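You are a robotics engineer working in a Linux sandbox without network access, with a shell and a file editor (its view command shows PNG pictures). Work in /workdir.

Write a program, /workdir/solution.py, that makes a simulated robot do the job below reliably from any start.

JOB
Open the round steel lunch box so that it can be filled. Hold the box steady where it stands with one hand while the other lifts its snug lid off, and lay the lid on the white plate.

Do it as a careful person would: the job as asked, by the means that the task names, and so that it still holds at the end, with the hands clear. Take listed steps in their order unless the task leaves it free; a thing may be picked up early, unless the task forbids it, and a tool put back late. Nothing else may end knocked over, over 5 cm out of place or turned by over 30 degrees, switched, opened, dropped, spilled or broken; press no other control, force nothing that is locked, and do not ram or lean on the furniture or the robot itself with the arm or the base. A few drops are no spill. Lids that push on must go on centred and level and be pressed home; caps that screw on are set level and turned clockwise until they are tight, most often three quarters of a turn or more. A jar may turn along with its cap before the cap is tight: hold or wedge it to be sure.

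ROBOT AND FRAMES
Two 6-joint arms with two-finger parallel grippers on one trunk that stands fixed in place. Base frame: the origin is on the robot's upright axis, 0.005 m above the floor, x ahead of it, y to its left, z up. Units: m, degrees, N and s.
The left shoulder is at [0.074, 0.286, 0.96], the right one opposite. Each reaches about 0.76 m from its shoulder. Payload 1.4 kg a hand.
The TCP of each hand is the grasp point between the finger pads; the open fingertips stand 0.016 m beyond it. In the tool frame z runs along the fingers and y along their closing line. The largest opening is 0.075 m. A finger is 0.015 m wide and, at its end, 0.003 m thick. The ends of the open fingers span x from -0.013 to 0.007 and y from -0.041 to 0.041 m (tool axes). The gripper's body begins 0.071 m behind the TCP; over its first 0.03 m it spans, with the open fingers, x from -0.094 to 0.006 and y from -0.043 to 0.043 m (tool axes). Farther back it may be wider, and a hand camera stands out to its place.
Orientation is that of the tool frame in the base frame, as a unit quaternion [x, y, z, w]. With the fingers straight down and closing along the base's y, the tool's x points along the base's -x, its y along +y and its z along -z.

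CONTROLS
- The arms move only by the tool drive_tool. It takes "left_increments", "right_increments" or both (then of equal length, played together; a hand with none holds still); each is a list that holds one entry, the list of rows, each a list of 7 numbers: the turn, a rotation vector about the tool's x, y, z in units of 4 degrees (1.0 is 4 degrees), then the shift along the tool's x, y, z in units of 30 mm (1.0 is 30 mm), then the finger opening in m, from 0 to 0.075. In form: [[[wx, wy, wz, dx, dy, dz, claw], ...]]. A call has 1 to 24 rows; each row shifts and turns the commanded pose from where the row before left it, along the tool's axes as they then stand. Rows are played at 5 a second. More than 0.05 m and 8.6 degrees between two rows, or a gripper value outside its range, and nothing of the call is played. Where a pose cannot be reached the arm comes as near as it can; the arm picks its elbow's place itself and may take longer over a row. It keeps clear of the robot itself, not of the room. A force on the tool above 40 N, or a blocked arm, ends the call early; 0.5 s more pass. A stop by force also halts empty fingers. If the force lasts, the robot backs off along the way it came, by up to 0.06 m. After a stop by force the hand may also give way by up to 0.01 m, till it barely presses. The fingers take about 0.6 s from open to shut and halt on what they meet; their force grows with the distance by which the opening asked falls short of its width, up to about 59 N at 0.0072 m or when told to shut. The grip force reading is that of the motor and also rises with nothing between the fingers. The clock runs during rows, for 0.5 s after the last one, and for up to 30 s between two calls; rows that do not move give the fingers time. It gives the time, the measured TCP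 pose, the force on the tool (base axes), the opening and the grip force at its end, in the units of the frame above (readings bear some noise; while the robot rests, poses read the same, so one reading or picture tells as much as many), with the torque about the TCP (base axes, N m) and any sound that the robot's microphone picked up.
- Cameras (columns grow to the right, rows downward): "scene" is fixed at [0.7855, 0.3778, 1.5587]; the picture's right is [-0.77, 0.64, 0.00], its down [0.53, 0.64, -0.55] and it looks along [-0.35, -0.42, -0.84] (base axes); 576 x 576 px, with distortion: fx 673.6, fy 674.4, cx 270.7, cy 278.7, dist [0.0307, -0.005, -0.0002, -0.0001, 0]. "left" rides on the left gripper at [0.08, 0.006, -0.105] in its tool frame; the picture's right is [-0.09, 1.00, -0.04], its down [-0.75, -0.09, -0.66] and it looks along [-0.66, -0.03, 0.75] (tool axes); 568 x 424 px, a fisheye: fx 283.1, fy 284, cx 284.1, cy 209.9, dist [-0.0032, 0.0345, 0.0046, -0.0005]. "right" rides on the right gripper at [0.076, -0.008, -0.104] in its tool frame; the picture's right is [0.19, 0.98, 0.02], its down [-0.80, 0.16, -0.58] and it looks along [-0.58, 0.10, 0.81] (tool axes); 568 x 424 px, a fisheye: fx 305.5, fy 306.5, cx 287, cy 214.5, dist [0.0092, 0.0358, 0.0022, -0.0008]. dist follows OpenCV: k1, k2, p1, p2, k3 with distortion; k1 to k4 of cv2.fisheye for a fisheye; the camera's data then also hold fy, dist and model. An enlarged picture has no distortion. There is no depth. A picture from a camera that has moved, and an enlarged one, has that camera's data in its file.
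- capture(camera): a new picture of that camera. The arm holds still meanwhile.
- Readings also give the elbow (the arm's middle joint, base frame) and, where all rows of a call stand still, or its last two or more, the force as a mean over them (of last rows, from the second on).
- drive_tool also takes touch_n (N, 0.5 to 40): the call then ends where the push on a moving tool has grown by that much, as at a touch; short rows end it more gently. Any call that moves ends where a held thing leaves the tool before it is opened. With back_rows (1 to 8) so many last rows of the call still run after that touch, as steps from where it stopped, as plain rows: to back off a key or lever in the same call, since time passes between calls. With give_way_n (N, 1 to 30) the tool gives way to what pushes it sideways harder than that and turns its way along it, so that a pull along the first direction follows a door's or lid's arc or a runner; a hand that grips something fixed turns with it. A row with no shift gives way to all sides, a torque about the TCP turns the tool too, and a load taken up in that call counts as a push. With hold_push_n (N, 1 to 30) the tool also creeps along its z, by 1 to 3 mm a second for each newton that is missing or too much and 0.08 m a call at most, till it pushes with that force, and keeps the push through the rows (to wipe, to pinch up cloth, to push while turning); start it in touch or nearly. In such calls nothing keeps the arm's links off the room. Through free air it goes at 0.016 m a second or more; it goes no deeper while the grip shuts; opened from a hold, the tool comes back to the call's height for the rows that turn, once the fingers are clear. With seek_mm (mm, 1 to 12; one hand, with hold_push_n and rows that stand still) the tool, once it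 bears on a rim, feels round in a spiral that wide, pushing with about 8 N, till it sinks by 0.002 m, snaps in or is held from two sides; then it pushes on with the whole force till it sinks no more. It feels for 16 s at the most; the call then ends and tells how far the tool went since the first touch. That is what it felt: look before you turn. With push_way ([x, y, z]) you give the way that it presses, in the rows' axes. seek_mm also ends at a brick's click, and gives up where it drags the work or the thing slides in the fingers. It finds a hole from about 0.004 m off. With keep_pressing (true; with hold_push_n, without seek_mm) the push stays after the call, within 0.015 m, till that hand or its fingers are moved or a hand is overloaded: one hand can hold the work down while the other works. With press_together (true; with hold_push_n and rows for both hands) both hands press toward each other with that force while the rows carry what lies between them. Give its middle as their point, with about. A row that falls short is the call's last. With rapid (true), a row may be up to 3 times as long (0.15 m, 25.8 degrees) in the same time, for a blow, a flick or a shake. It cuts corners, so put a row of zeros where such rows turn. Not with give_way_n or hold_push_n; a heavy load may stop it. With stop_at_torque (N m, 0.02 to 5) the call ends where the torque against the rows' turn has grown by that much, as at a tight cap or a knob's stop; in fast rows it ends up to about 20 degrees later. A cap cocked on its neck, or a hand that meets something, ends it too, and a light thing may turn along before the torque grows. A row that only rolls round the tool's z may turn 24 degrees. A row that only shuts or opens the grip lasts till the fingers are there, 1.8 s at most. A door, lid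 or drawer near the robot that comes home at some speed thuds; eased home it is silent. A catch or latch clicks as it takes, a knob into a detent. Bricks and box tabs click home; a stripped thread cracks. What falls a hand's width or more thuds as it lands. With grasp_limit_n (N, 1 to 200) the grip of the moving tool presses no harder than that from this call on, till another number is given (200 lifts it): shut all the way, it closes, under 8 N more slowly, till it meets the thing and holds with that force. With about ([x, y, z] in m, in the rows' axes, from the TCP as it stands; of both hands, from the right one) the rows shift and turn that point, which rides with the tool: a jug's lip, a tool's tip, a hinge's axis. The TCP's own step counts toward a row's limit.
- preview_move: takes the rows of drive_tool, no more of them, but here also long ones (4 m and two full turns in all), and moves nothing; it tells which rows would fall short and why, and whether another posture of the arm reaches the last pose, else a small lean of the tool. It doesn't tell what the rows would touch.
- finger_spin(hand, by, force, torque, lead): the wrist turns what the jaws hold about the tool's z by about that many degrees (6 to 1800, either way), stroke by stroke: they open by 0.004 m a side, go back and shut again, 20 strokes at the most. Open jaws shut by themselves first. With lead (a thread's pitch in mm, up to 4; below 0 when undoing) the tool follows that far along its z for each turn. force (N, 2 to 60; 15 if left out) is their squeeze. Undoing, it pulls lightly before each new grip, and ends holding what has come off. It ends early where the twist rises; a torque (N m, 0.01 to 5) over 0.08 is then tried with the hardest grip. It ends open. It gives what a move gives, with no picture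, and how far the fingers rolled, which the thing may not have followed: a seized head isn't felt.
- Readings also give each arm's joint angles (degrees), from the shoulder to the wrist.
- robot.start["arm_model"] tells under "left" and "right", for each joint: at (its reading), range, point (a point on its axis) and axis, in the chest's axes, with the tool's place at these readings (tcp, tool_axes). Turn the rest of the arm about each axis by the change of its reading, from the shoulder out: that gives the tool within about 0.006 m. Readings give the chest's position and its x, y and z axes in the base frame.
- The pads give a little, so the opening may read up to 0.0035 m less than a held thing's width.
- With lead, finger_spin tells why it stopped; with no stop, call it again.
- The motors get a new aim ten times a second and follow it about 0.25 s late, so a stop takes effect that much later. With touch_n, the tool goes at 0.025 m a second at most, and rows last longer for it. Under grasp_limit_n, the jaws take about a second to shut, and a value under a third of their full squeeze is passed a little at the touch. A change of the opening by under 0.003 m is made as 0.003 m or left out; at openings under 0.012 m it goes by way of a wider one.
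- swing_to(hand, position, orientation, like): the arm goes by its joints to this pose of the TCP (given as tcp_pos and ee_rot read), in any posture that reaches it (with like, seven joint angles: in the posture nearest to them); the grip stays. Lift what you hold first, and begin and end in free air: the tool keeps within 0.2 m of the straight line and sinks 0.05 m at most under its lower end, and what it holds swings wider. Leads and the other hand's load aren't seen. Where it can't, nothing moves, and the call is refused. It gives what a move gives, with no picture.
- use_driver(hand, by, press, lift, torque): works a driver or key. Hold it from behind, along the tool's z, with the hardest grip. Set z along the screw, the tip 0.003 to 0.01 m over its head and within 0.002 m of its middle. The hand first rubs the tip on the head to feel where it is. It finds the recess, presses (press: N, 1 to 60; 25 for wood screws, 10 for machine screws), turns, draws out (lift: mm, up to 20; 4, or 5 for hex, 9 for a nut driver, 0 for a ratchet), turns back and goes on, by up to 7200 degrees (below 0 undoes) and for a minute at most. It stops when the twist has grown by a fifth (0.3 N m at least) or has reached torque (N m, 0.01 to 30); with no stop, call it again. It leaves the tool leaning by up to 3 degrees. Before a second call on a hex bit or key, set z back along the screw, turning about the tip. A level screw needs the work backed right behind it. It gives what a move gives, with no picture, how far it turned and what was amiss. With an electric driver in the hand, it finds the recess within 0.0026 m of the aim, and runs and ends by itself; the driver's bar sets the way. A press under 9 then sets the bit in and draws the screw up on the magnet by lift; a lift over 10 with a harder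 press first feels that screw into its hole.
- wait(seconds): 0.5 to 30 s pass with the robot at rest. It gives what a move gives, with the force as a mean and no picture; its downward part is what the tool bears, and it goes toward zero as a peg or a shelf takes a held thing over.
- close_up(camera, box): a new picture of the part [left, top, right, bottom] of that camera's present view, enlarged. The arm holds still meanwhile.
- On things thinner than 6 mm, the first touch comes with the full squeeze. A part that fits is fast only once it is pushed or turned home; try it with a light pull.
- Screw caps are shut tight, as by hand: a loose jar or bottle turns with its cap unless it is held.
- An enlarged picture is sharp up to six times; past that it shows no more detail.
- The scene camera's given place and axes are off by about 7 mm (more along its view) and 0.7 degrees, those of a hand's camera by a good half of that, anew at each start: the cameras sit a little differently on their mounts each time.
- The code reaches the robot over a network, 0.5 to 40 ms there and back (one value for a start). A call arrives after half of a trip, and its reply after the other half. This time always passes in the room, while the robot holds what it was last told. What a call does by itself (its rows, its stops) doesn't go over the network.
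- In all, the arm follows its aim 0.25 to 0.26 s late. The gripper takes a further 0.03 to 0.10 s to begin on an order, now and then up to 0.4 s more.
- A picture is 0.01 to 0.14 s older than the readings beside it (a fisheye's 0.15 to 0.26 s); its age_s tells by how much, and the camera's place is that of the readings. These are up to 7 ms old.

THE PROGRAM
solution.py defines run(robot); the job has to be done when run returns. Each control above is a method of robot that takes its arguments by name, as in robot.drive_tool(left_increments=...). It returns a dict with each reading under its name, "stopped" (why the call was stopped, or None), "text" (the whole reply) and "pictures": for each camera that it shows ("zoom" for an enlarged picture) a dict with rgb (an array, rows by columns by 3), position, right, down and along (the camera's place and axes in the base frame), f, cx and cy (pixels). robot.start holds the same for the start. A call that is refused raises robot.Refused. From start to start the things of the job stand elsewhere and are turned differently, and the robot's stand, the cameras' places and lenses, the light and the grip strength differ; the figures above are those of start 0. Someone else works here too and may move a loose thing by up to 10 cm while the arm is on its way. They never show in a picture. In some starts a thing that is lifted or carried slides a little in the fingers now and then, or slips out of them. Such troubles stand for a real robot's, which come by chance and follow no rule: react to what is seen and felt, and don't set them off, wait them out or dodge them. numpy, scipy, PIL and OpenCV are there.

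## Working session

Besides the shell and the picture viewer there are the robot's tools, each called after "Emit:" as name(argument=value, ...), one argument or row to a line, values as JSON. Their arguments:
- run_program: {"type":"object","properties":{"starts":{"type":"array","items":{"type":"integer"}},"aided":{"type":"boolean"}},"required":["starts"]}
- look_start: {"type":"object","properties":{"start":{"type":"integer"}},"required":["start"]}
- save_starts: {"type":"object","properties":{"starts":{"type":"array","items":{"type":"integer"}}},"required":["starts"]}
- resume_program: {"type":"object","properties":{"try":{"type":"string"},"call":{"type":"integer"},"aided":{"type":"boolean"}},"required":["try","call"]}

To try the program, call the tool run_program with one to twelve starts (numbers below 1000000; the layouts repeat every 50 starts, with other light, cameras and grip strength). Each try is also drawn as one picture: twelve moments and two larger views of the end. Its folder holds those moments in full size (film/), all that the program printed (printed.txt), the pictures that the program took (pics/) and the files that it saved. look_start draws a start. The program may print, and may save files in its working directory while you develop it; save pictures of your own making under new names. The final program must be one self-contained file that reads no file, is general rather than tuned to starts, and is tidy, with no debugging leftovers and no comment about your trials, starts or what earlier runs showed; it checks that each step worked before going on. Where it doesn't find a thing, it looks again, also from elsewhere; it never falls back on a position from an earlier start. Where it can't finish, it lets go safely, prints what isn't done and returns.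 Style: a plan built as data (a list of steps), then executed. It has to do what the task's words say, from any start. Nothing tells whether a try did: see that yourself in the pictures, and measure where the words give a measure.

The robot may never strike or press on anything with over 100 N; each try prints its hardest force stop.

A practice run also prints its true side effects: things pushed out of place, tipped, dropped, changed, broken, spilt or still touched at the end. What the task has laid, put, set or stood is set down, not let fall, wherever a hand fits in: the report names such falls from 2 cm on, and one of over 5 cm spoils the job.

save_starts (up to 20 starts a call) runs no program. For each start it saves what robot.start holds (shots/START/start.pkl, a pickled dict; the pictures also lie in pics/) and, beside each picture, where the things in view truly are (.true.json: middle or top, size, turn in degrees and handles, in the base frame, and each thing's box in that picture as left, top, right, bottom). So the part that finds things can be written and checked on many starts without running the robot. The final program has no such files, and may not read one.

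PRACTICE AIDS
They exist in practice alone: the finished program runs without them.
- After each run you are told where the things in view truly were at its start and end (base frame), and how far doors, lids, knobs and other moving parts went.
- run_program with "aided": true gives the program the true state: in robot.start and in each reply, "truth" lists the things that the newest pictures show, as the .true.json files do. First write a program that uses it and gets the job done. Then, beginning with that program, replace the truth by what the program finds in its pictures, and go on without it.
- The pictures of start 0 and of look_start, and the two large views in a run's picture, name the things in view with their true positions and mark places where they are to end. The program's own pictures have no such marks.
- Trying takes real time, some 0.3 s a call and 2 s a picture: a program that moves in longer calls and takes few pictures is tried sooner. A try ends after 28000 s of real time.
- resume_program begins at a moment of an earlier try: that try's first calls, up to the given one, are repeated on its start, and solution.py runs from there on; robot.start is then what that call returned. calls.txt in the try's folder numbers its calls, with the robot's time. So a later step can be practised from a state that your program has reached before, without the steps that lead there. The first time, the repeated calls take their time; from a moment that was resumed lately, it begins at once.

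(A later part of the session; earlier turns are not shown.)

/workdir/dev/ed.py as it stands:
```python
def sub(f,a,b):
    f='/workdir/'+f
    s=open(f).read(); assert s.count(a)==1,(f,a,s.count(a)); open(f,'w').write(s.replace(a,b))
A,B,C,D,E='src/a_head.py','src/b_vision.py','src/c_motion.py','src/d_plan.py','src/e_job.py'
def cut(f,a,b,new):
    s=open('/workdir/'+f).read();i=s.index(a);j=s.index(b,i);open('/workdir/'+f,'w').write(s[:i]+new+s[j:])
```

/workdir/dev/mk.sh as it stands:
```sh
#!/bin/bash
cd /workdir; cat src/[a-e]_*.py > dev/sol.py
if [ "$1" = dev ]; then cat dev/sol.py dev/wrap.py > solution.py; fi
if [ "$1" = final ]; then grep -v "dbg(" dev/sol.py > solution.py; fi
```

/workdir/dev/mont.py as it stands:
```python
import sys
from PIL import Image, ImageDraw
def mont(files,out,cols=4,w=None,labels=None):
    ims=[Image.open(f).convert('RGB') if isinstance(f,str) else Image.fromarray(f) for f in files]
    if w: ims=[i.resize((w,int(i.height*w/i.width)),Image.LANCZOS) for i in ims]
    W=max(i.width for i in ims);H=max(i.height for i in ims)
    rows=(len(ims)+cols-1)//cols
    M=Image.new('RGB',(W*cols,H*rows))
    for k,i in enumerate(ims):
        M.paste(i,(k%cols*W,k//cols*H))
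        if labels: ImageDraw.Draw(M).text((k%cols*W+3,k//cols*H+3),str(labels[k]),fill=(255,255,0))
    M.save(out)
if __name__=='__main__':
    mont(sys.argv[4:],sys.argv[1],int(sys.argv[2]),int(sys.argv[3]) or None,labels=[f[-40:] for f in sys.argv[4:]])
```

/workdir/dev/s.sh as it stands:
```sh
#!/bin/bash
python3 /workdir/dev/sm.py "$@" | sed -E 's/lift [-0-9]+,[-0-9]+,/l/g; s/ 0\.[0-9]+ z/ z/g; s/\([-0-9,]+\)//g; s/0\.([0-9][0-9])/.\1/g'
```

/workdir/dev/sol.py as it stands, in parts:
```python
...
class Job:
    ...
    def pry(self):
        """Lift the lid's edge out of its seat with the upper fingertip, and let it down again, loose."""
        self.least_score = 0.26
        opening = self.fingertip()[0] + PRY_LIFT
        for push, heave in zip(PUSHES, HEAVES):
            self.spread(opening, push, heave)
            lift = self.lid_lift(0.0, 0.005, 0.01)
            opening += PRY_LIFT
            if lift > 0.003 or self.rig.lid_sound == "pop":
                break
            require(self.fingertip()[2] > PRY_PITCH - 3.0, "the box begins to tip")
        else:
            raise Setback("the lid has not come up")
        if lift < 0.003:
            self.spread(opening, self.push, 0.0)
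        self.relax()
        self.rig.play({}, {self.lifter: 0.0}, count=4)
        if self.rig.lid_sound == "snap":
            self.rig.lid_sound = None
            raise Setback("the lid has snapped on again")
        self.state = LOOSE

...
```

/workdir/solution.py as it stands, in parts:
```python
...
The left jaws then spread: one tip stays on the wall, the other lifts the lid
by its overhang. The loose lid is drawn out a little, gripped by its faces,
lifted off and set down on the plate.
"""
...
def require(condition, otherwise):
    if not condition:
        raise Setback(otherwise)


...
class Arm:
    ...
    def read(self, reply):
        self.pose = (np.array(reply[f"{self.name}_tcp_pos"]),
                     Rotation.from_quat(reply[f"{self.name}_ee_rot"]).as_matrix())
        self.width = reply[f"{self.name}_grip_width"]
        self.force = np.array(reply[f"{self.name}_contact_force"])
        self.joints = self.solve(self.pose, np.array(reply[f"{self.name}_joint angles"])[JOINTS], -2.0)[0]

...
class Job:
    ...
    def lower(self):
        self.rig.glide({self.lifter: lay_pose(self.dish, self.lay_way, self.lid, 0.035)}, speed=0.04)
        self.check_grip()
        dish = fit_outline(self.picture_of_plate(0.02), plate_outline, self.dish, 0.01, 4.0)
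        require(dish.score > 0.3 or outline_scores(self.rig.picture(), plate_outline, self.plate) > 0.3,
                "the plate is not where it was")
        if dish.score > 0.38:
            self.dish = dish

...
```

Emit:
run_program(
  starts=[30,31,32,33,34,35,36,37,38,39],
)

```text
start 30: the program ran to its end; ended at 102 s after 136 calls; force stops 0; side effects: none; picture: runs/060_start30/film.png
truly, at the start (base frame, m): steel lunch box middle [0.667, -0.025, 0.798], turned -60.0 degrees; snack plate middle [0.573, 0.224, 0.757], turned -1.0 degrees; lunch box lid middle [0.667, -0.025, 0.856], turned -60.0 degrees
truly, at the end (base frame, m): steel lunch box middle [0.666, -0.024, 0.798], turned -63.0 degrees; snack plate middle [0.573, 0.224, 0.757], turned -1.0 degrees; lunch box lid middle [0.574, 0.227, 0.759], turned -29.0 degrees
Done: the box is open and its lid lies on the plate.

start 31: the program ran to its end; ended at 102 s after 146 calls; force stops 0; side effects: none; picture: runs/060_start31/film.png
truly, at the start (base frame, m): steel lunch box middle [0.647, -0.026, 0.788], turned 112.0 degrees; snack plate middle [0.589, 0.203, 0.747], turned -4.0 degrees; lunch box lid middle [0.647, -0.026, 0.846], turned 112.0 degrees
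truly, at the end (base frame, m): steel lunch box middle [0.647, -0.026, 0.788], turned 111.0 degrees; snack plate middle [0.589, 0.203, 0.747], turned -4.0 degrees; lunch box lid middle [0.587, 0.202, 0.749], turned 146.0 degrees
Done: the box is open and its lid lies on the plate.

start 32: the program ran to its end; ended at 104 s after 145 calls; force stops 0; side effects: none; picture: runs/060_start32/film.png
truly, at the start (base frame, m): steel lunch box middle [0.606, -0.02, 0.792], turned 87.0 degrees; snack plate middle [0.529, 0.193, 0.751], turned -3.0 degrees; lunch box lid middle [0.606, -0.02, 0.85], turned 87.0 degrees
truly, at the end (base frame, m): steel lunch box middle [0.607, -0.022, 0.792], turned 86.0 degrees; snack plate middle [0.529, 0.193, 0.751], turned -3.0 degrees; lunch box lid middle [0.528, 0.194, 0.753], turned 107.0 degrees; nozzle cap middle [0.718, -0.009, 0.929], turned 35.0 degrees
Done: the box is open and its lid lies on the plate.

start 33: the program ran to its end; ended at 101 s after 143 calls; force stops 0; side effects: none; picture: runs/060_start33/film.png
truly, at the start (base frame, m): steel lunch box middle [0.583, 0.028, 0.787], turned -80.0 degrees; snack plate middle [0.549, 0.254, 0.747], turned 1.0 degrees; lunch box lid middle [0.583, 0.028, 0.846], turned -80.0 degrees
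truly, at the end (base frame, m): steel lunch box middle [0.587, 0.028, 0.787], turned -73.0 degrees; snack plate middle [0.549, 0.254, 0.747], turned 1.0 degrees; lunch box lid middle [0.536, 0.248, 0.749], turned -38.0 degrees
Done: the box is open and its lid lies on the plate.

start 34: the program ran to its end; ended at 93 s after 127 calls; force stops 0; side effects: none; picture: runs/060_start34/film.png
truly, at the start (base frame, m): steel lunch box middle [0.655, 0.036, 0.802], turned -163.0 degrees; snack plate middle [0.532, 0.259, 0.762], turned 5.0 degrees; lunch box lid middle [0.655, 0.036, 0.86], turned -163.0 degrees
truly, at the end (base frame, m): steel lunch box middle [0.657, 0.033, 0.802], turned -158.0 degrees; snack plate middle [0.532, 0.259, 0.762], turned 5.0 degrees; lunch box lid middle [0.529, 0.259, 0.763], turned -133.0 degrees
Done: the box is open and its lid lies on the plate.

start 35: the program ran to its end; ended at 94 s after 133 calls; force stops 0; side effects: none; picture: runs/060_start35/film.png
truly, at the start (base frame, m): steel lunch box middle [0.541, 0.081, 0.794], turned 88.0 degrees; snack plate middle [0.489, 0.263, 0.753], turned 6.0 degrees; lunch box lid middle [0.541, 0.081, 0.852], turned 88.0 degrees
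truly, at the end (base frame, m): steel lunch box middle [0.543, 0.082, 0.794], turned 88.0 degrees; snack plate middle [0.489, 0.263, 0.753], turned 6.0 degrees; lunch box lid middle [0.486, 0.262, 0.755], turned 110.0 degrees
Done: the box is open and its lid lies on the plate.

start 36: the program ran to its end; ended at 121 s after 157 calls; force stops 0; side effects: none; picture: runs/060_start36/film.png
truly, at the start (base frame, m): steel lunch box middle [0.683, -0.114, 0.792], turned -160.0 degrees; snack plate middle [0.591, 0.148, 0.751], turned -4.0 degrees; lunch box lid middle [0.683, -0.114, 0.85], turned -160.0 degrees
truly, at the end (base frame, m): steel lunch box middle [0.684, -0.116, 0.792], turned -159.0 degrees; snack plate middle [0.591, 0.148, 0.751], turned -4.0 degrees; lunch box lid middle [0.593, 0.151, 0.753], turned -135.0 degrees
Done: the box is open and its lid lies on the plate.

start 37: the program ran to its end; ended at 94 s after 133 calls; force stops 0; side effects: none; picture: runs/060_start37/film.png
truly, at the start (base frame, m): steel lunch box middle [0.612, 0.013, 0.789], turned -39.0 degrees; snack plate middle [0.56, 0.241, 0.748], turned 4.0 degrees; lunch box lid middle [0.612, 0.013, 0.847], turned -39.0 degrees
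truly, at the end (base frame, m): steel lunch box middle [0.611, 0.013, 0.789], turned -38.0 degrees; snack plate middle [0.56, 0.241, 0.748], turned 4.0 degrees; lunch box lid middle [0.562, 0.242, 0.75], turned 0.0 degrees
Done: the box is open and its lid lies on the plate.

start 38: the program ran to its end; ended at 279 s after 372 calls; force stops 0; side effects: none; picture: runs/060_start38/film.png
truly, at the start (base frame, m): steel lunch box middle [0.65, -0.09, 0.791], turned 21.0 degrees; snack plate middle [0.585, 0.166, 0.75], turned -4.0 degrees; lunch box lid middle [0.65, -0.09, 0.849], turned 21.0 degrees
truly, at the end (base frame, m): steel lunch box middle [0.646, -0.084, 0.791], turned 29.0 degrees; snack plate middle [0.585, 0.166, 0.75], turned -4.0 degrees; lunch box lid middle [0.583, 0.166, 0.752], turned 67.0 degrees
Could not get a finger under the lid: the fingertip has not lifted the lid's edge
Could not get a finger under the lid: the fingertip has not lifted the lid's edge
Done: the box is open and its lid lies on the plate.

start 39: the program ran to its end; ended at 94 s after 129 calls; force stops 0; side effects: none; picture: runs/060_start39/film.png
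truly, at the start (base frame, m): steel lunch box middle [0.585, 0.047, 0.804], turned -80.0 degrees; snack plate middle [0.53, 0.236, 0.763], turned 0.0 degrees; lunch box lid middle [0.585, 0.047, 0.862], turned -80.0 degrees
truly, at the end (base frame, m): steel lunch box middle [0.585, 0.046, 0.804], turned -71.0 degrees; snack plate middle [0.53, 0.236, 0.763], turned 0.0 degrees; lunch box lid middle [0.53, 0.235, 0.765], turned -41.0 degrees
Done: the box is open and its lid lies on the plate.
```

View /workdir/runs/060_start38/film.png

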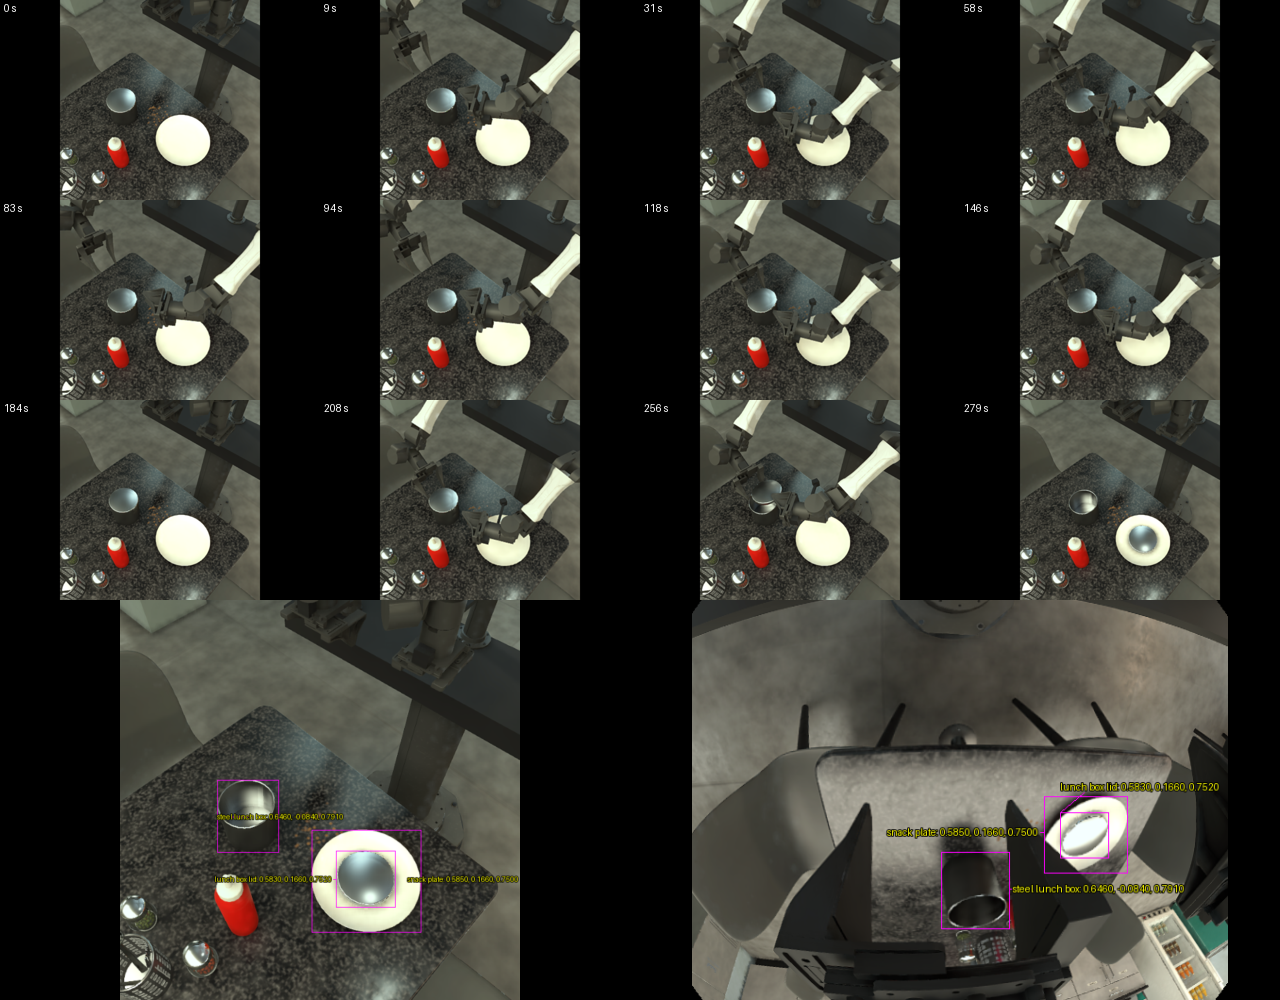

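```bash
cd /workdir && ls runs/060_start38 runs/060_start38/film; ls runs/060_start38/pics | grep png | tr '\n' ' '; sed -n 60,100p runs/060_start38/calls.txt | cut -c1-140
```

```text
runs/060_start38:
calls.txt
film
film.png
pics
printed.txt
solution.py

runs/060_start38/film:
00_0s.png
01_9s.png
02_31s.png
03_58s.png
04_83s.png
05_94s.png
06_118s.png
07_146s.png
08_184s.png
09_208s.png
10_256s.png
11_279s.png
000_left.png 000_right.png 000_scene.png 001_scene.png 002_left.png 003_right.png 004_scene.png 005_scene.png 011_zoom.png 012_zoom.png 013_zoom.png 014_scene.png 015_left.png 016_right.png 019_zoom.png 020_zoom.png 024_zoom.png 030_zoom.png 038_zoom.png 043_zoom.png 063_zoom.png 073_zoom.png 079_zoom.png 094_zoom.png 102_zoom.png 105_zoom.png 109_zoom.png 112_zoom.png 116_zoom.png 126_scene.png 127_left.png 128_right.png 129_scene.png 130_scene.png 136_zoom.png 137_zoom.png 138_zoom.png 139_scene.png 140_left.png 141_right.png 144_zoom.png 145_zoom.png 149_zoom.png 152_zoom.png 156_zoom.png 161_zoom.png 167_zoom.png 179_zoom.png 182_zoom.png 186_zoom.png 191_zoom.png 213_zoom.png 222_zoom.png 236_zoom.png 239_zoom.png 242_zoom.png 246_zoom.png 249_zoom.png 252_zoom.png 256_zoom.png 265_scene.png 266_left.png 267_right.png 268_scene.png 269_scene.png 274_zoom.png 275_zoom.png 276_zoom.png 277_scene.png 278_left.png 279_right.png 282_zoom.png 283_zoom.png 288_zoom.png 292_zoom.png 295_zoom.png 300_zoom.png 306_zoom.png 328_zoom.png 338_zoom.png 348_zoom.png 351_zoom.png 354_zoom.png 357_zoom.png 361_zoom.png 368_zoom.png 369_scene.png 370_left.png 371_right.png 376_zoom.png 379_zoom.png 380_zoom.png 396_scene.png 397_left.png 398_right.png 399_scene.png 400_zoom.png 60 42.9 s preview_move
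61 42.9 s preview_move
62 42.9 s preview_move
63 42.9 s preview_move
64 42.9 s preview_move
65 42.9 s preview_move
66 45.6 s drive_tool
67 45.6 s close_up
68 46.7 s preview_move
69 46.7 s preview_move
70 46.7 s preview_move
71 46.7 s preview_move
72 49.2 s drive_tool
73 49.2 s close_up
74 50.2 s preview_move
75 52.4 s drive_tool
76 52.4 s preview_move
77 54.0 s drive_tool
78 54.0 s preview_move
79 55.3 s drive_tool
80 55.3 s preview_move
81 57.2 s drive_tool
82 57.2 s preview_move
83 58.4 s drive_tool
84 58.4 s preview_move
85 59.5 s drive_tool
86 59.5 s close_up
87 60.5 s preview_move
88 61.7 s drive_tool
89 61.7 s preview_move
90 62.8 s drive_tool
91 62.8 s preview_move
92 63.9 s drive_tool
93 63.9 s close_up
94 65.1 s preview_move
95 66.8 s drive_tool
96 66.8 s close_up
97 67.8 s preview_move
98 70.4 s drive_tool
99 70.4 s close_up
100 71.7 s preview_move
```

```bash
cd /workdir && cat > dev/vp.py <<'EOF'
import sys,cv2,numpy as np,glob
d=sys.argv[1];cols=int(sys.argv[2]);W=int(sys.argv[3])
ims=[]
for n in sys.argv[4].split(','):
    im=cv2.imread(glob.glob(f'runs/{d}/pics/{int(n):03d}_*.png')[0]);im=(255*(im/255.)**0.7).astype(np.uint8)
    im=cv2.resize(im,(W,W),interpolation=cv2.INTER_AREA);cv2.putText(im,n,(W-50,18),0,.6,(0,255,255),2);ims.append(im)
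while len(ims)%cols: ims.append(ims[0]*0)
cv2.imwrite('dev/m1.png',np.vstack([np.hstack(ims[i:i+cols]) for i in range(0,len(ims),cols)]))
EOF
python3 dev/vp.py 060_start38 5 280 63,73,79,94,105,109,112,116,145,213,246,249,256,328,361
```

```text
(no output)
```

View /workdir/dev/m1.png

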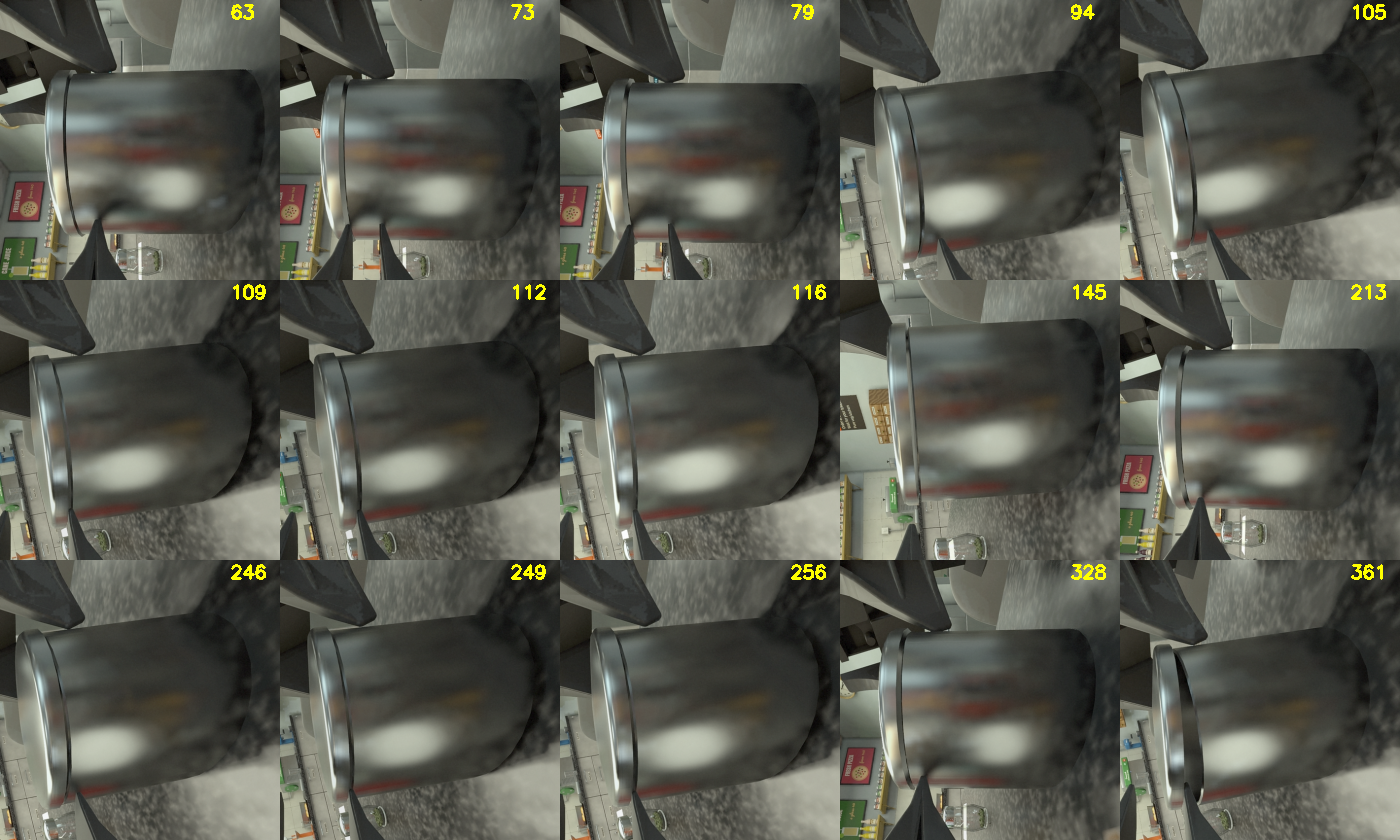

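```bash
cd /workdir && python3 - <<'EOF'
import sys
sys.path.insert(0,'/workdir/dev')
from ed import *
sub(E, 'if lift > 0.003 or self.rig.lid_sound == "pop":', 'if lift > 0.006 or self.rig.lid_sound == "pop":')
EOF
L=$(ls runs/060_start33/pics | grep zoom.png | tail -6 | cut -c1-3 | tr '\n' ',' | sed 's/,$//'); echo $L; python3 dev/vp.py 060_start33 3 380 $L
```

```text
115,123,131,135,136,158
```

View /workdir/dev/m1.png

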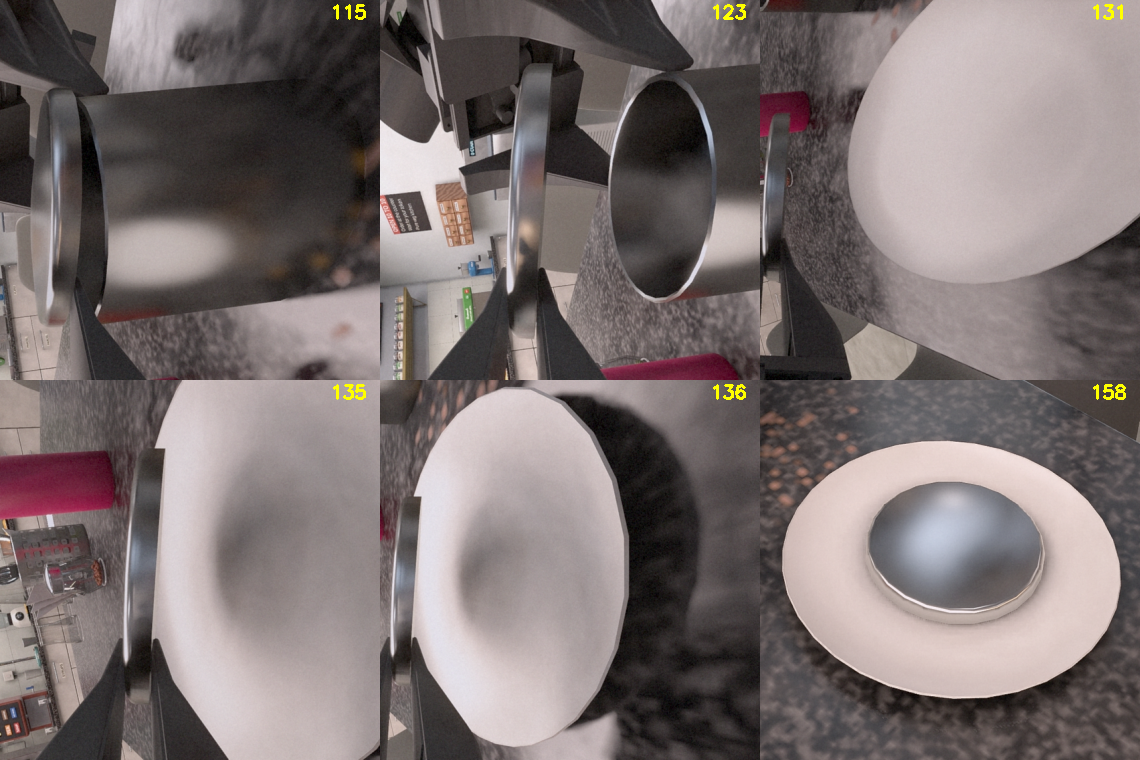

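```bash
cd /workdir && bash dev/mk.sh dev && python3 -c "import ast;ast.parse(open('/workdir/solution.py').read());print('ok')"; grep -n "lift > 0.006" solution.py
```

```text
ok
1089:            if lift > 0.006 or self.rig.lid_sound == "pop":
```

Emit:
run_program(
  starts=[38,780,781,782,783,784,785,786,787,788,789,761],
)

```text
start 38: the program ran to its end; ended at 102 s after 140 calls; force stops 0; side effects: none; picture: runs/061_start38/film.png
truly, at the start (base frame, m): steel lunch box middle [0.65, -0.09, 0.791], turned 21.0 degrees; snack plate middle [0.585, 0.166, 0.75], turned -4.0 degrees; lunch box lid middle [0.65, -0.09, 0.849], turned 21.0 degrees
truly, at the end (base frame, m): steel lunch box middle [0.651, -0.09, 0.791], turned 24.0 degrees; snack plate middle [0.585, 0.166, 0.75], turned -4.0 degrees; lunch box lid middle [0.583, 0.168, 0.752], turned 54.0 degrees
Done: the box is open and its lid lies on the plate.

start 780: the program ran to its end; ended at 102 s after 148 calls; force stops 0; side effects: none; picture: runs/061_start780/film.png
truly, at the start (base frame, m): steel lunch box middle [0.667, -0.025, 0.798], turned -60.0 degrees; snack plate middle [0.573, 0.224, 0.757], turned -1.0 degrees; lunch box lid middle [0.667, -0.025, 0.856], turned -60.0 degrees
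truly, at the end (base frame, m): steel lunch box middle [0.669, -0.023, 0.798], turned -63.0 degrees; snack plate middle [0.573, 0.224, 0.757], turned -1.0 degrees; lunch box lid middle [0.58, 0.228, 0.759], turned -34.0 degrees
Done: the box is open and its lid lies on the plate.

start 781: the program ran to its end; ended at 102 s after 142 calls; force stops 0; side effects: none; picture: runs/061_start781/film.png
truly, at the start (base frame, m): steel lunch box middle [0.647, -0.026, 0.788], turned 112.0 degrees; snack plate middle [0.589, 0.203, 0.747], turned -4.0 degrees; lunch box lid middle [0.647, -0.026, 0.846], turned 112.0 degrees
truly, at the end (base frame, m): steel lunch box middle [0.648, -0.028, 0.788], turned 112.0 degrees; snack plate middle [0.589, 0.203, 0.747], turned -4.0 degrees; lunch box lid middle [0.588, 0.204, 0.749], turned 150.0 degrees
Done: the box is open and its lid lies on the plate.

start 782: the program ran to its end; ended at 101 s after 141 calls; force stops 0; side effects: none; picture: runs/061_start782/film.png
truly, at the start (base frame, m): steel lunch box middle [0.606, -0.02, 0.792], turned 87.0 degrees; snack plate middle [0.529, 0.193, 0.751], turned -3.0 degrees; lunch box lid middle [0.606, -0.02, 0.85], turned 87.0 degrees; nozzle cap middle [0.718, -0.009, 0.929], turned 35.0 degrees
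truly, at the end (base frame, m): steel lunch box middle [0.607, -0.017, 0.792], turned 85.0 degrees; snack plate middle [0.529, 0.193, 0.751], turned -3.0 degrees; lunch box lid middle [0.528, 0.191, 0.753], turned 119.0 degrees; nozzle cap middle [0.718, -0.009, 0.929], turned 35.0 degrees
Done: the box is open and its lid lies on the plate.

start 783: the program ran to its end; ended at 105 s after 153 calls; force stops 0; side effects: none; picture: runs/061_start783/film.png
truly, at the start (base frame, m): steel lunch box middle [0.583, 0.028, 0.787], turned -80.0 degrees; snack plate middle [0.549, 0.254, 0.747], turned 1.0 degrees; lunch box lid middle [0.583, 0.028, 0.846], turned -80.0 degrees
truly, at the end (base frame, m): steel lunch box middle [0.586, 0.027, 0.787], turned -70.0 degrees; snack plate middle [0.548, 0.254, 0.747], turned 1.0 degrees; lunch box lid middle [0.551, 0.25, 0.749], turned -33.0 degrees
Could not lower the lid: the plate is not where it was
Done: the box is open and its lid lies on the plate.

start 784: the program ran to its end; ended at 96 s after 133 calls; force stops 0; side effects: none; picture: runs/061_start784/film.png
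truly, at the start (base frame, m): steel lunch box middle [0.655, 0.036, 0.802], turned -163.0 degrees; snack plate middle [0.532, 0.259, 0.762], turned 5.0 degrees; lunch box lid middle [0.655, 0.036, 0.86], turned -163.0 degrees
truly, at the end (base frame, m): steel lunch box middle [0.658, 0.035, 0.802], turned -158.0 degrees; snack plate middle [0.532, 0.259, 0.762], turned 5.0 degrees; lunch box lid middle [0.528, 0.259, 0.763], turned -132.0 degrees
Done: the box is open and its lid lies on the plate.

start 785: the program ran to its end; ended at 89 s after 122 calls; force stops 0; side effects: none; picture: runs/061_start785/film.png
truly, at the start (base frame, m): steel lunch box middle [0.541, 0.081, 0.794], turned 88.0 degrees; snack plate middle [0.489, 0.263, 0.753], turned 6.0 degrees; lunch box lid middle [0.541, 0.081, 0.852], turned 88.0 degrees
truly, at the end (base frame, m): steel lunch box middle [0.542, 0.081, 0.794], turned 88.0 degrees; snack plate middle [0.489, 0.263, 0.753], turned 6.0 degrees; lunch box lid middle [0.486, 0.259, 0.755], turned 100.0 degrees; nozzle cap middle [0.732, 0.175, 0.931], turned 31.0 degrees
Done: the box is open and its lid lies on the plate.

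start 786: the program ran to its end; ended at 95 s after 127 calls; force stops 0; side effects: none; picture: runs/061_start786/film.png
truly, at the start (base frame, m): steel lunch box middle [0.683, -0.114, 0.792], turned -160.0 degrees; snack plate middle [0.591, 0.148, 0.751], turned -4.0 degrees; lunch box lid middle [0.683, -0.114, 0.85], turned -160.0 degrees
truly, at the end (base frame, m): steel lunch box middle [0.685, -0.117, 0.792], turned -158.0 degrees; snack plate middle [0.591, 0.148, 0.751], turned -4.0 degrees; lunch box lid middle [0.594, 0.15, 0.753], turned -147.0 degrees
Done: the box is open and its lid lies on the plate.

start 787: the program ran to its end; ended at 89 s after 124 calls; force stops 0; side effects: none; picture: runs/061_start787/film.png
truly, at the start (base frame, m): steel lunch box middle [0.612, 0.013, 0.789], turned -39.0 degrees; snack plate middle [0.56, 0.241, 0.748], turned 4.0 degrees; lunch box lid middle [0.612, 0.013, 0.847], turned -39.0 degrees
truly, at the end (base frame, m): steel lunch box middle [0.613, 0.012, 0.789], turned -40.0 degrees; snack plate middle [0.56, 0.241, 0.748], turned 4.0 degrees; lunch box lid middle [0.557, 0.238, 0.75], turned -10.0 degrees
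Done: the box is open and its lid lies on the plate.

start 788: the program ran to its end; ended at 100 s after 135 calls; force stops 0; side effects: none; picture: runs/061_start788/film.png
truly, at the start (base frame, m): steel lunch box middle [0.65, -0.09, 0.791], turned 21.0 degrees; snack plate middle [0.585, 0.166, 0.75], turned -4.0 degrees; lunch box lid middle [0.65, -0.09, 0.849], turned 21.0 degrees
truly, at the end (base frame, m): steel lunch box middle [0.653, -0.09, 0.791], turned 24.0 degrees; snack plate middle [0.585, 0.166, 0.75], turned -4.0 degrees; lunch box lid middle [0.586, 0.166, 0.752], turned 60.0 degrees
Done: the box is open and its lid lies on the plate.

start 789: the program ran to its end; ended at 97 s after 137 calls; force stops 0; side effects: none; picture: runs/061_start789/film.png
truly, at the start (base frame, m): steel lunch box middle [0.585, 0.047, 0.804], turned -80.0 degrees; snack plate middle [0.53, 0.236, 0.763], turned 0.0 degrees; lunch box lid middle [0.585, 0.047, 0.862], turned -80.0 degrees
truly, at the end (base frame, m): steel lunch box middle [0.585, 0.045, 0.804], turned -71.0 degrees; snack plate middle [0.53, 0.236, 0.763], turned 0.0 degrees; lunch box lid middle [0.529, 0.235, 0.765], turned -46.0 degrees
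Done: the box is open and its lid lies on the plate.

start 761: the program ran to its end; ended at 123 s after 157 calls; force stops 0; side effects: none; picture: runs/061_start761/film.png
truly, at the start (base frame, m): steel lunch box middle [0.717, -0.053, 0.799], turned 0.0 degrees; snack plate middle [0.614, 0.139, 0.759], turned -4.0 degrees; lunch box lid middle [0.717, -0.053, 0.858], turned 0.0 degrees
truly, at the end (base frame, m): steel lunch box middle [0.718, -0.053, 0.799], turned -5.0 degrees; snack plate middle [0.614, 0.139, 0.759], turned -4.0 degrees; lunch box lid middle [0.612, 0.14, 0.76], turned 6.0 degrees
Done: the box is open and its lid lies on the plate.
```

```bash
cd /workdir && dev/s.sh 61 | sed -E 's/^([0-9]+):.*\| S/\1/' | cut -c1-200; grep -A2 "sight_plate\|lower.*PIC" runs/061_start783/trace.txt | cut -c1-170
```

```text
38 r56 z-9.2 l10 z9.1 L.48 P.71 L.55 P.46 L.33 onpl.00/.33 min .37
761 r56 z-9.7 l14 z10.9 L.40 P.72 L.52 P.38 L.42 onpl.00/.42 min .39
780 r54 z-10.6 l13 z13.2 L.43 P.63 L.53 P.35 L.36 onpl.00/.36 min .42
781 r56 z-7.6 l16 z15.9 L.37 P.72 L.55 P.52 L.32 onpl.00/.32 min .45
782 r56 z-7.4 l10 z10.1 L.51 P.70 L.53 P.52 L.38 onpl.00/.38 min .39
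783 r55 z-10.7 l11 z11.5 L.49 P.74 L.54 P.30 P.73 L.57 P.40 L.40 onpl.00/.40 min .44
784 r56 z-9.4 l5 z9.3 L.46 P.71 L.49 P.51 L.43 onpl.00/.43 min .43
785 r56 z-9.0 l5 z10.5 L.44 P.72 L.49 P.48 L.35 onpl.00/.35 min .45
786 r54 z-5.2 l6 z6.5 L.45 P.69 L.57 P.39 L.32 onpl.00/.32 min .42
787 r56 z-9.0 l13 z11.9 L.47 P.74 L.51 P.54 L.42 onpl.00/.42 min .41
788 r57 z-11.8 l11 z10.0 L.46 P.57 L.56 P.40 L.37 onpl.00/.37 min .35
789 r52 z-7.9 l11 z9.2 GRIP10.5 GRIP10.5 L.47 P.74 L.52 P.52 L.48 onpl.00/.48 min .42
110 sight_plate/picture_of_plate PIC 27 left 
      spot 0.31635612 [-0.013 -0.014  0.   ]
     fit plate 547,246,740 moved 16,0,-6 tilt [-2.4  5.3] shape  score 0.74
--
113 lower/check_grip PIC 28 left 
     fit lid 547,248,773 moved 1,-1,-3 tilt [13.6 25.6] shape  score 0.54
      [14.397  6.75  43.895] [14.237  9.268 45.919]
114 lower/picture_of_plate PIC 29 left 
     fit plate 556,249,732 moved 9,3,-7 tilt [-2.1  8.7] shape  score 0.30
115 lower PIC 30 scene 
117 survey/withdraw t78 L 496,306,800 F 3,1,-3 w11.5 g54 | R 579,-62,826 F -1,1,-2 w74.9 g0 
119 survey/withdraw t80 L 495,306,956 F -1,-2,-4 w11.5 g55 | R 578,-61,957 F -1,0,-1 w74.9 g0 
--
131 sight_plate/picture_of_plate PIC 38 left 
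      spot 0.38681686 [ 0.005 -0.014  0.   ]
     fit plate 548,246,740 moved -1,-0,-5 tilt [-2.2  5.2] shape  score 0.73
--
134 lower/check_grip PIC 39 left 
     fit lid 548,248,776 moved -1,0,-2 tilt [13.7 25.6] shape  score 0.57
      [14.237  6.75  45.919] [14.462  9.195 45.725]
135 lower/picture_of_plate PIC 40 left 
     fit plate 556,248,738 moved 8,2,-2 tilt [-2.3  5.6] shape  score 0.40
137 set_down t93 L 537,284,774 F -3,1,4 w11.5 g54 | R 255,-94,1016 F 2,2,1 w74.9 g0 
```

```bash
cd /workdir && python3 dev/vf.py 4 340 61s783:27,29,40,30 61s780:lower/picture_of_plate#0 61s761:lower/picture_of_plate#0 56s612:lower/picture_of_plate#0 61s787:lower/picture_of_plate#0; python3 - <<'EOF'
import glob,re,os
import numpy as np
R=[]
for d in sorted(glob.glob('runs/05[0-9]_start*')+glob.glob('runs/061_start*')):
    if not os.path.exists(d+'/trace.txt'): continue
    tag=''
    for l in open(d+'/trace.txt'):
        w=l.split()
        if l[0].isdigit(): tag=w[1]
        elif w[:2]==['fit','plate'] and tag.startswith('lower'): R.append([*map(float,w[4].split(',')),float(w[-1])])
R=np.array(R);np.set_printoptions(precision=1,suppress=True)
for lo,hi in((0,.38),(.38,.45),(.45,.55),(.55,1)):
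    m=(R[:,3]>lo)&(R[:,3]<=hi);print(lo,hi,m.sum(),R[m,:3].mean(0),R[m,:3].std(0),np.abs(R[m,:3]).max(0))
EOF
```

```text
0 0.38 13 [ 0.2 -0.7 -3.5] [4.3 3.1 3.4] [ 9.  7. 12.]
0.38 0.45 13 [-0.8 -1.2 -0.3] [4.  2.7 1.6] [8. 5. 4.]
0.45 0.55 42 [-1.7 -0.6 -0.7] [3.5 2.4 1.1] [9. 6. 4.]
0.55 1 14 [ 0.6 -0.6 -0.1] [2.3 2.3 0.6] [5. 5. 1.]
```

View /workdir/dev/m1.png

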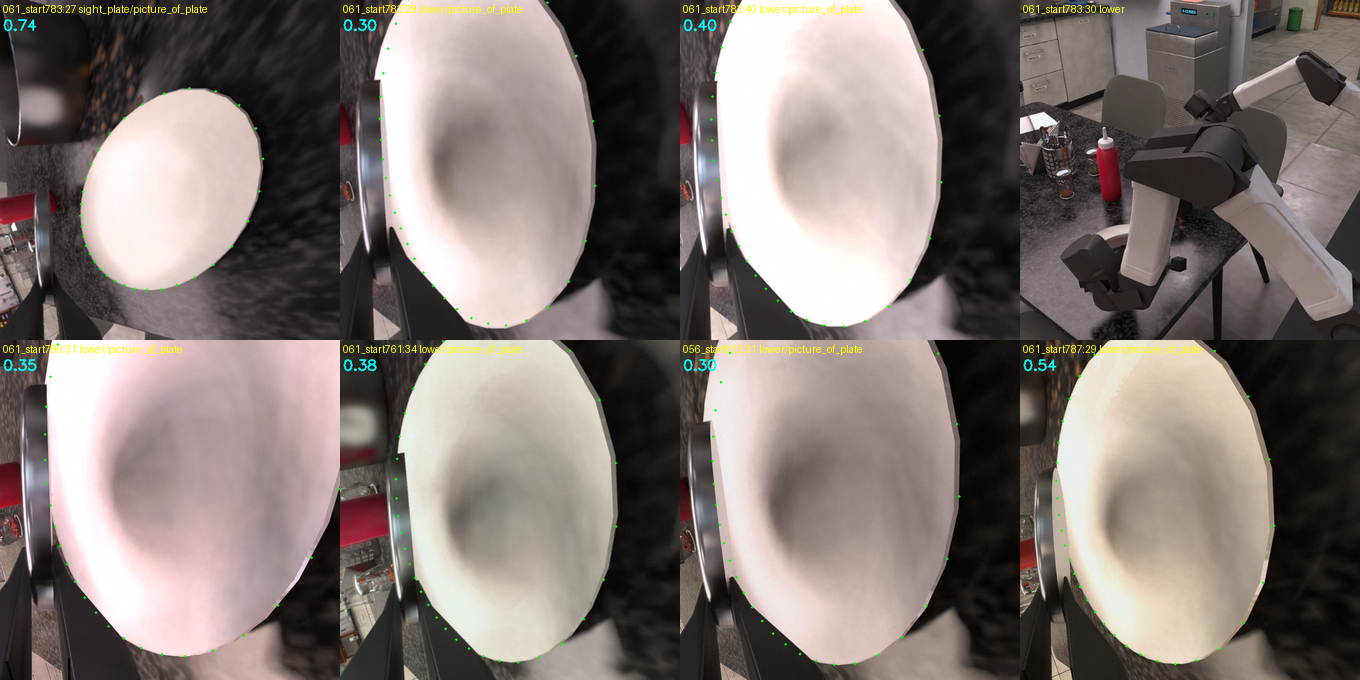

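```bash
cd /workdir && python3 - <<'EOF'
import sys
sys.path.insert(0,'/workdir/dev')
from ed import *
sub(E, "require(dish.score > 0.3 or outline_scores", "require(dish.score > 0.25 or outline_scores")
sub(A, """by its overhang. The loose lid is drawn out a little, gripped by its faces,
lifted off and set down on the plate.""", """by its overhang. A finger slips under the loose lid, which is gripped by its
faces, lifted off and set down on the plate.""")
EOF
bash dev/mk.sh final && python3 -c "
import ast;ast.parse(open('/workdir/solution.py').read());print('ok')"; grep -c dbg solution.py; awk 'length>120' solution.py; cp solution.py dev/final_v2.py; md5sum solution.py; head -9 solution.py; sed -n '/def pry/,/def slip_under/p' solution.py
```

```text
ok
0
8f96031eaa8d593c34cf0882c3fd3bc6  solution.py
"""Open the round steel lunch box and lay its lid on the white plate.

Box and lid are both wider than the jaws. The right hand takes the box between
its open fingertips and the left hand pushes it into them from the other side.
The left jaws then spread: one tip stays on the wall, the other lifts the lid
by its overhang. A finger slips under the loose lid, which is gripped by its
faces, lifted off and set down on the plate.
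"""
import re
    def pry(self):
        """Lift the lid's edge out of its seat with the upper fingertip, and let it down again, loose."""
        self.least_score = 0.26
        opening = self.fingertip()[0] + PRY_LIFT
        for push, heave in zip(PUSHES, HEAVES):
            self.spread(opening, push, heave)
            lift = self.lid_lift(0.0, 0.005, 0.01)
            opening += PRY_LIFT
            if lift > 0.006 or self.rig.lid_sound == "pop":
                break
            require(self.fingertip()[2] > PRY_PITCH - 3.0, "the box begins to tip")
        else:
            raise Setback("the lid has not come up")
        if lift < 0.003:
            self.spread(opening, self.push, 0.0)
        self.relax()
        self.rig.play({}, {self.lifter: 0.0}, count=4)
        if self.rig.lid_sound == "snap":
            self.rig.lid_sound = None
            raise Setback("the lid has snapped on again")
        self.state = LOOSE

    def slip_under(self):
```

Emit:
run_program(
  starts=[40,41,42,43,44,45,46,47,48,49],
)

```text
start 40: the program ran to its end; ended at 92 s after 136 calls; force stops 0; side effects: none; picture: runs/062_start40/film.png
truly, at the start (base frame, m): steel lunch box middle [0.606, 0.075, 0.786], turned 87.0 degrees; snack plate middle [0.498, 0.279, 0.745], turned 6.0 degrees; lunch box lid middle [0.606, 0.075, 0.844], turned 87.0 degrees; nozzle cap middle [0.707, 0.142, 0.923], turned 38.0 degrees
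truly, at the end (base frame, m): steel lunch box middle [0.609, 0.072, 0.786], turned 85.0 degrees; snack plate middle [0.498, 0.279, 0.745], turned 6.0 degrees; lunch box lid middle [0.498, 0.279, 0.747], turned 105.0 degrees; nozzle cap middle [0.707, 0.142, 0.923], turned 38.0 degrees
Done: the box is open and its lid lies on the plate.

start 41: the program ran to its end; ended at 106 s after 144 calls; force stops 0; side effects: none; picture: runs/062_start41/film.png
truly, at the start (base frame, m): steel lunch box middle [0.685, -0.022, 0.801], turned -45.0 degrees; snack plate middle [0.594, 0.193, 0.76], turned -3.0 degrees; lunch box lid middle [0.685, -0.022, 0.859], turned -45.0 degrees
truly, at the end (base frame, m): steel lunch box middle [0.692, -0.023, 0.801], turned -45.0 degrees; snack plate middle [0.594, 0.193, 0.76], turned -3.0 degrees; lunch box lid middle [0.592, 0.189, 0.762], turned -17.0 degrees
Done: the box is open and its lid lies on the plate.

start 42: the program ran to its end; ended at 95 s after 132 calls; force stops 0; side effects: none; picture: runs/062_start42/film.png
truly, at the start (base frame, m): steel lunch box middle [0.585, -0.125, 0.802], turned -74.0 degrees; snack plate middle [0.591, 0.119, 0.762], turned -6.0 degrees; lunch box lid middle [0.585, -0.125, 0.86], turned -74.0 degrees
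truly, at the end (base frame, m): steel lunch box middle [0.583, -0.127, 0.802], turned -74.0 degrees; snack plate middle [0.591, 0.119, 0.762], turned -6.0 degrees; lunch box lid middle [0.591, 0.116, 0.763], turned -28.0 degrees
Done: the box is open and its lid lies on the plate.

start 43: the program ran to its end; ended at 93 s after 133 calls; force stops 0; side effects: none; picture: runs/062_start43/film.png
truly, at the start (base frame, m): steel lunch box middle [0.585, -0.04, 0.803], turned -168.0 degrees; snack plate middle [0.548, 0.159, 0.763], turned -5.0 degrees; lunch box lid middle [0.585, -0.04, 0.862], turned -168.0 degrees
truly, at the end (base frame, m): steel lunch box middle [0.586, -0.041, 0.803], turned -169.0 degrees; snack plate middle [0.548, 0.159, 0.763], turned -5.0 degrees; lunch box lid middle [0.549, 0.155, 0.764], turned -134.0 degrees
Done: the box is open and its lid lies on the plate.

start 44: the program ran to its end; ended at 96 s after 138 calls; force stops 0; side effects: none; picture: runs/062_start44/film.png
truly, at the start (base frame, m): steel lunch box middle [0.594, -0.087, 0.801], turned 106.0 degrees; snack plate middle [0.528, 0.155, 0.76], turned -6.0 degrees; lunch box lid middle [0.594, -0.087, 0.859], turned 106.0 degrees
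truly, at the end (base frame, m): steel lunch box middle [0.595, -0.086, 0.801], turned 104.0 degrees; snack plate middle [0.528, 0.155, 0.76], turned -6.0 degrees; lunch box lid middle [0.529, 0.154, 0.762], turned 138.0 degrees
Done: the box is open and its lid lies on the plate.

start 45: the program ran to its end; ended at 93 s after 125 calls; force stops 0; side effects: none; picture: runs/062_start45/film.png
truly, at the start (base frame, m): steel lunch box middle [0.587, -0.066, 0.802], turned 31.0 degrees; snack plate middle [0.544, 0.16, 0.761], turned -3.0 degrees; lunch box lid middle [0.587, -0.066, 0.86], turned 31.0 degrees
truly, at the end (base frame, m): steel lunch box middle [0.587, -0.067, 0.802], turned 32.0 degrees; snack plate middle [0.544, 0.16, 0.761], turned -3.0 degrees; lunch box lid middle [0.546, 0.158, 0.763], turned 65.0 degrees
Done: the box is open and its lid lies on the plate.

start 46: the program ran to its end; ended at 92 s after 132 calls; force stops 0; side effects: none; picture: runs/062_start46/film.png
truly, at the start (base frame, m): steel lunch box middle [0.581, -0.047, 0.788], turned -117.0 degrees; snack plate middle [0.515, 0.152, 0.748], turned 0.0 degrees; lunch box lid middle [0.581, -0.047, 0.846], turned -117.0 degrees
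truly, at the end (base frame, m): steel lunch box middle [0.581, -0.042, 0.788], turned -115.0 degrees; snack plate middle [0.515, 0.152, 0.748], turned 0.0 degrees; lunch box lid middle [0.515, 0.152, 0.749], turned -91.0 degrees
Done: the box is open and its lid lies on the plate.

start 47: the program ran to its end; ended at 99 s after 143 calls; force stops 0; side effects: none; picture: runs/062_start47/film.png
truly, at the start (base frame, m): steel lunch box middle [0.631, 0.007, 0.787], turned -165.0 degrees; snack plate middle [0.489, 0.252, 0.746], turned 5.0 degrees; lunch box lid middle [0.631, 0.007, 0.845], turned -165.0 degrees
truly, at the end (base frame, m): steel lunch box middle [0.634, 0.007, 0.787], turned -168.0 degrees; snack plate middle [0.489, 0.252, 0.746], turned 5.0 degrees; lunch box lid middle [0.489, 0.25, 0.748], turned -132.0 degrees
Done: the box is open and its lid lies on the plate.

start 48: the program ran to its end; ended at 88 s after 126 calls; force stops 0; side effects: none; picture: runs/062_start48/film.png
truly, at the start (base frame, m): steel lunch box middle [0.484, -0.144, 0.799], turned -88.0 degrees; snack plate middle [0.52, 0.093, 0.759], turned -7.0 degrees; lunch box lid middle [0.484, -0.144, 0.857], turned -88.0 degrees
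truly, at the end (base frame, m): steel lunch box middle [0.485, -0.146, 0.799], turned -85.0 degrees; snack plate middle [0.52, 0.093, 0.759], turned -7.0 degrees; lunch box lid middle [0.518, 0.092, 0.76], turned -48.0 degrees
Done: the box is open and its lid lies on the plate.

start 49: the program ran to its end; ended at 105 s after 146 calls; force stops 0; side effects: none; picture: runs/062_start49/film.png
truly, at the start (base frame, m): steel lunch box middle [0.631, 0.081, 0.796], turned -46.0 degrees; snack plate middle [0.543, 0.288, 0.756], turned 6.0 degrees; lunch box lid middle [0.631, 0.081, 0.855], turned -46.0 degrees
truly, at the end (base frame, m): steel lunch box middle [0.631, 0.081, 0.796], turned -44.0 degrees; snack plate middle [0.543, 0.288, 0.756], turned 6.0 degrees; lunch box lid middle [0.54, 0.285, 0.757], turned -5.0 degrees
Done: the box is open and its lid lies on the plate.
```

```bash
cd /workdir && python3 - <<'EOF'
import cv2,glob,numpy as np
ims=[]
for s in range(40,50):
    f=sorted(glob.glob(f'runs/062_start{s}/film/*.png'))[-1]
    im=cv2.resize(cv2.imread(f),(330,330),interpolation=cv2.INTER_AREA);cv2.putText(im,str(s),(5,22),0,.8,(0,255,255),2);ims.append(im)
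cv2.imwrite('dev/ends.png',np.vstack([np.hstack(ims[:5]),np.hstack(ims[5:])]))
EOF
md5sum solution.py runs/062_start49/solution.py; grep -n "open(\|imread\|pickle\|truth\|dbg" solution.py; grep -n "print(" solution.py
```

```text
8f96031eaa8d593c34cf0882c3fd3bc6  solution.py
8f96031eaa8d593c34cf0882c3fd3bc6  runs/062_start49/solution.py
1187:        print(f"Not done: the lid has not been seen lying on the plate. It was last taken to be {self.state}.")
1230:                print(f"Could not {step.name}: {why}")
1233:            print("Done: the box is open and its lid lies on the plate.")
```

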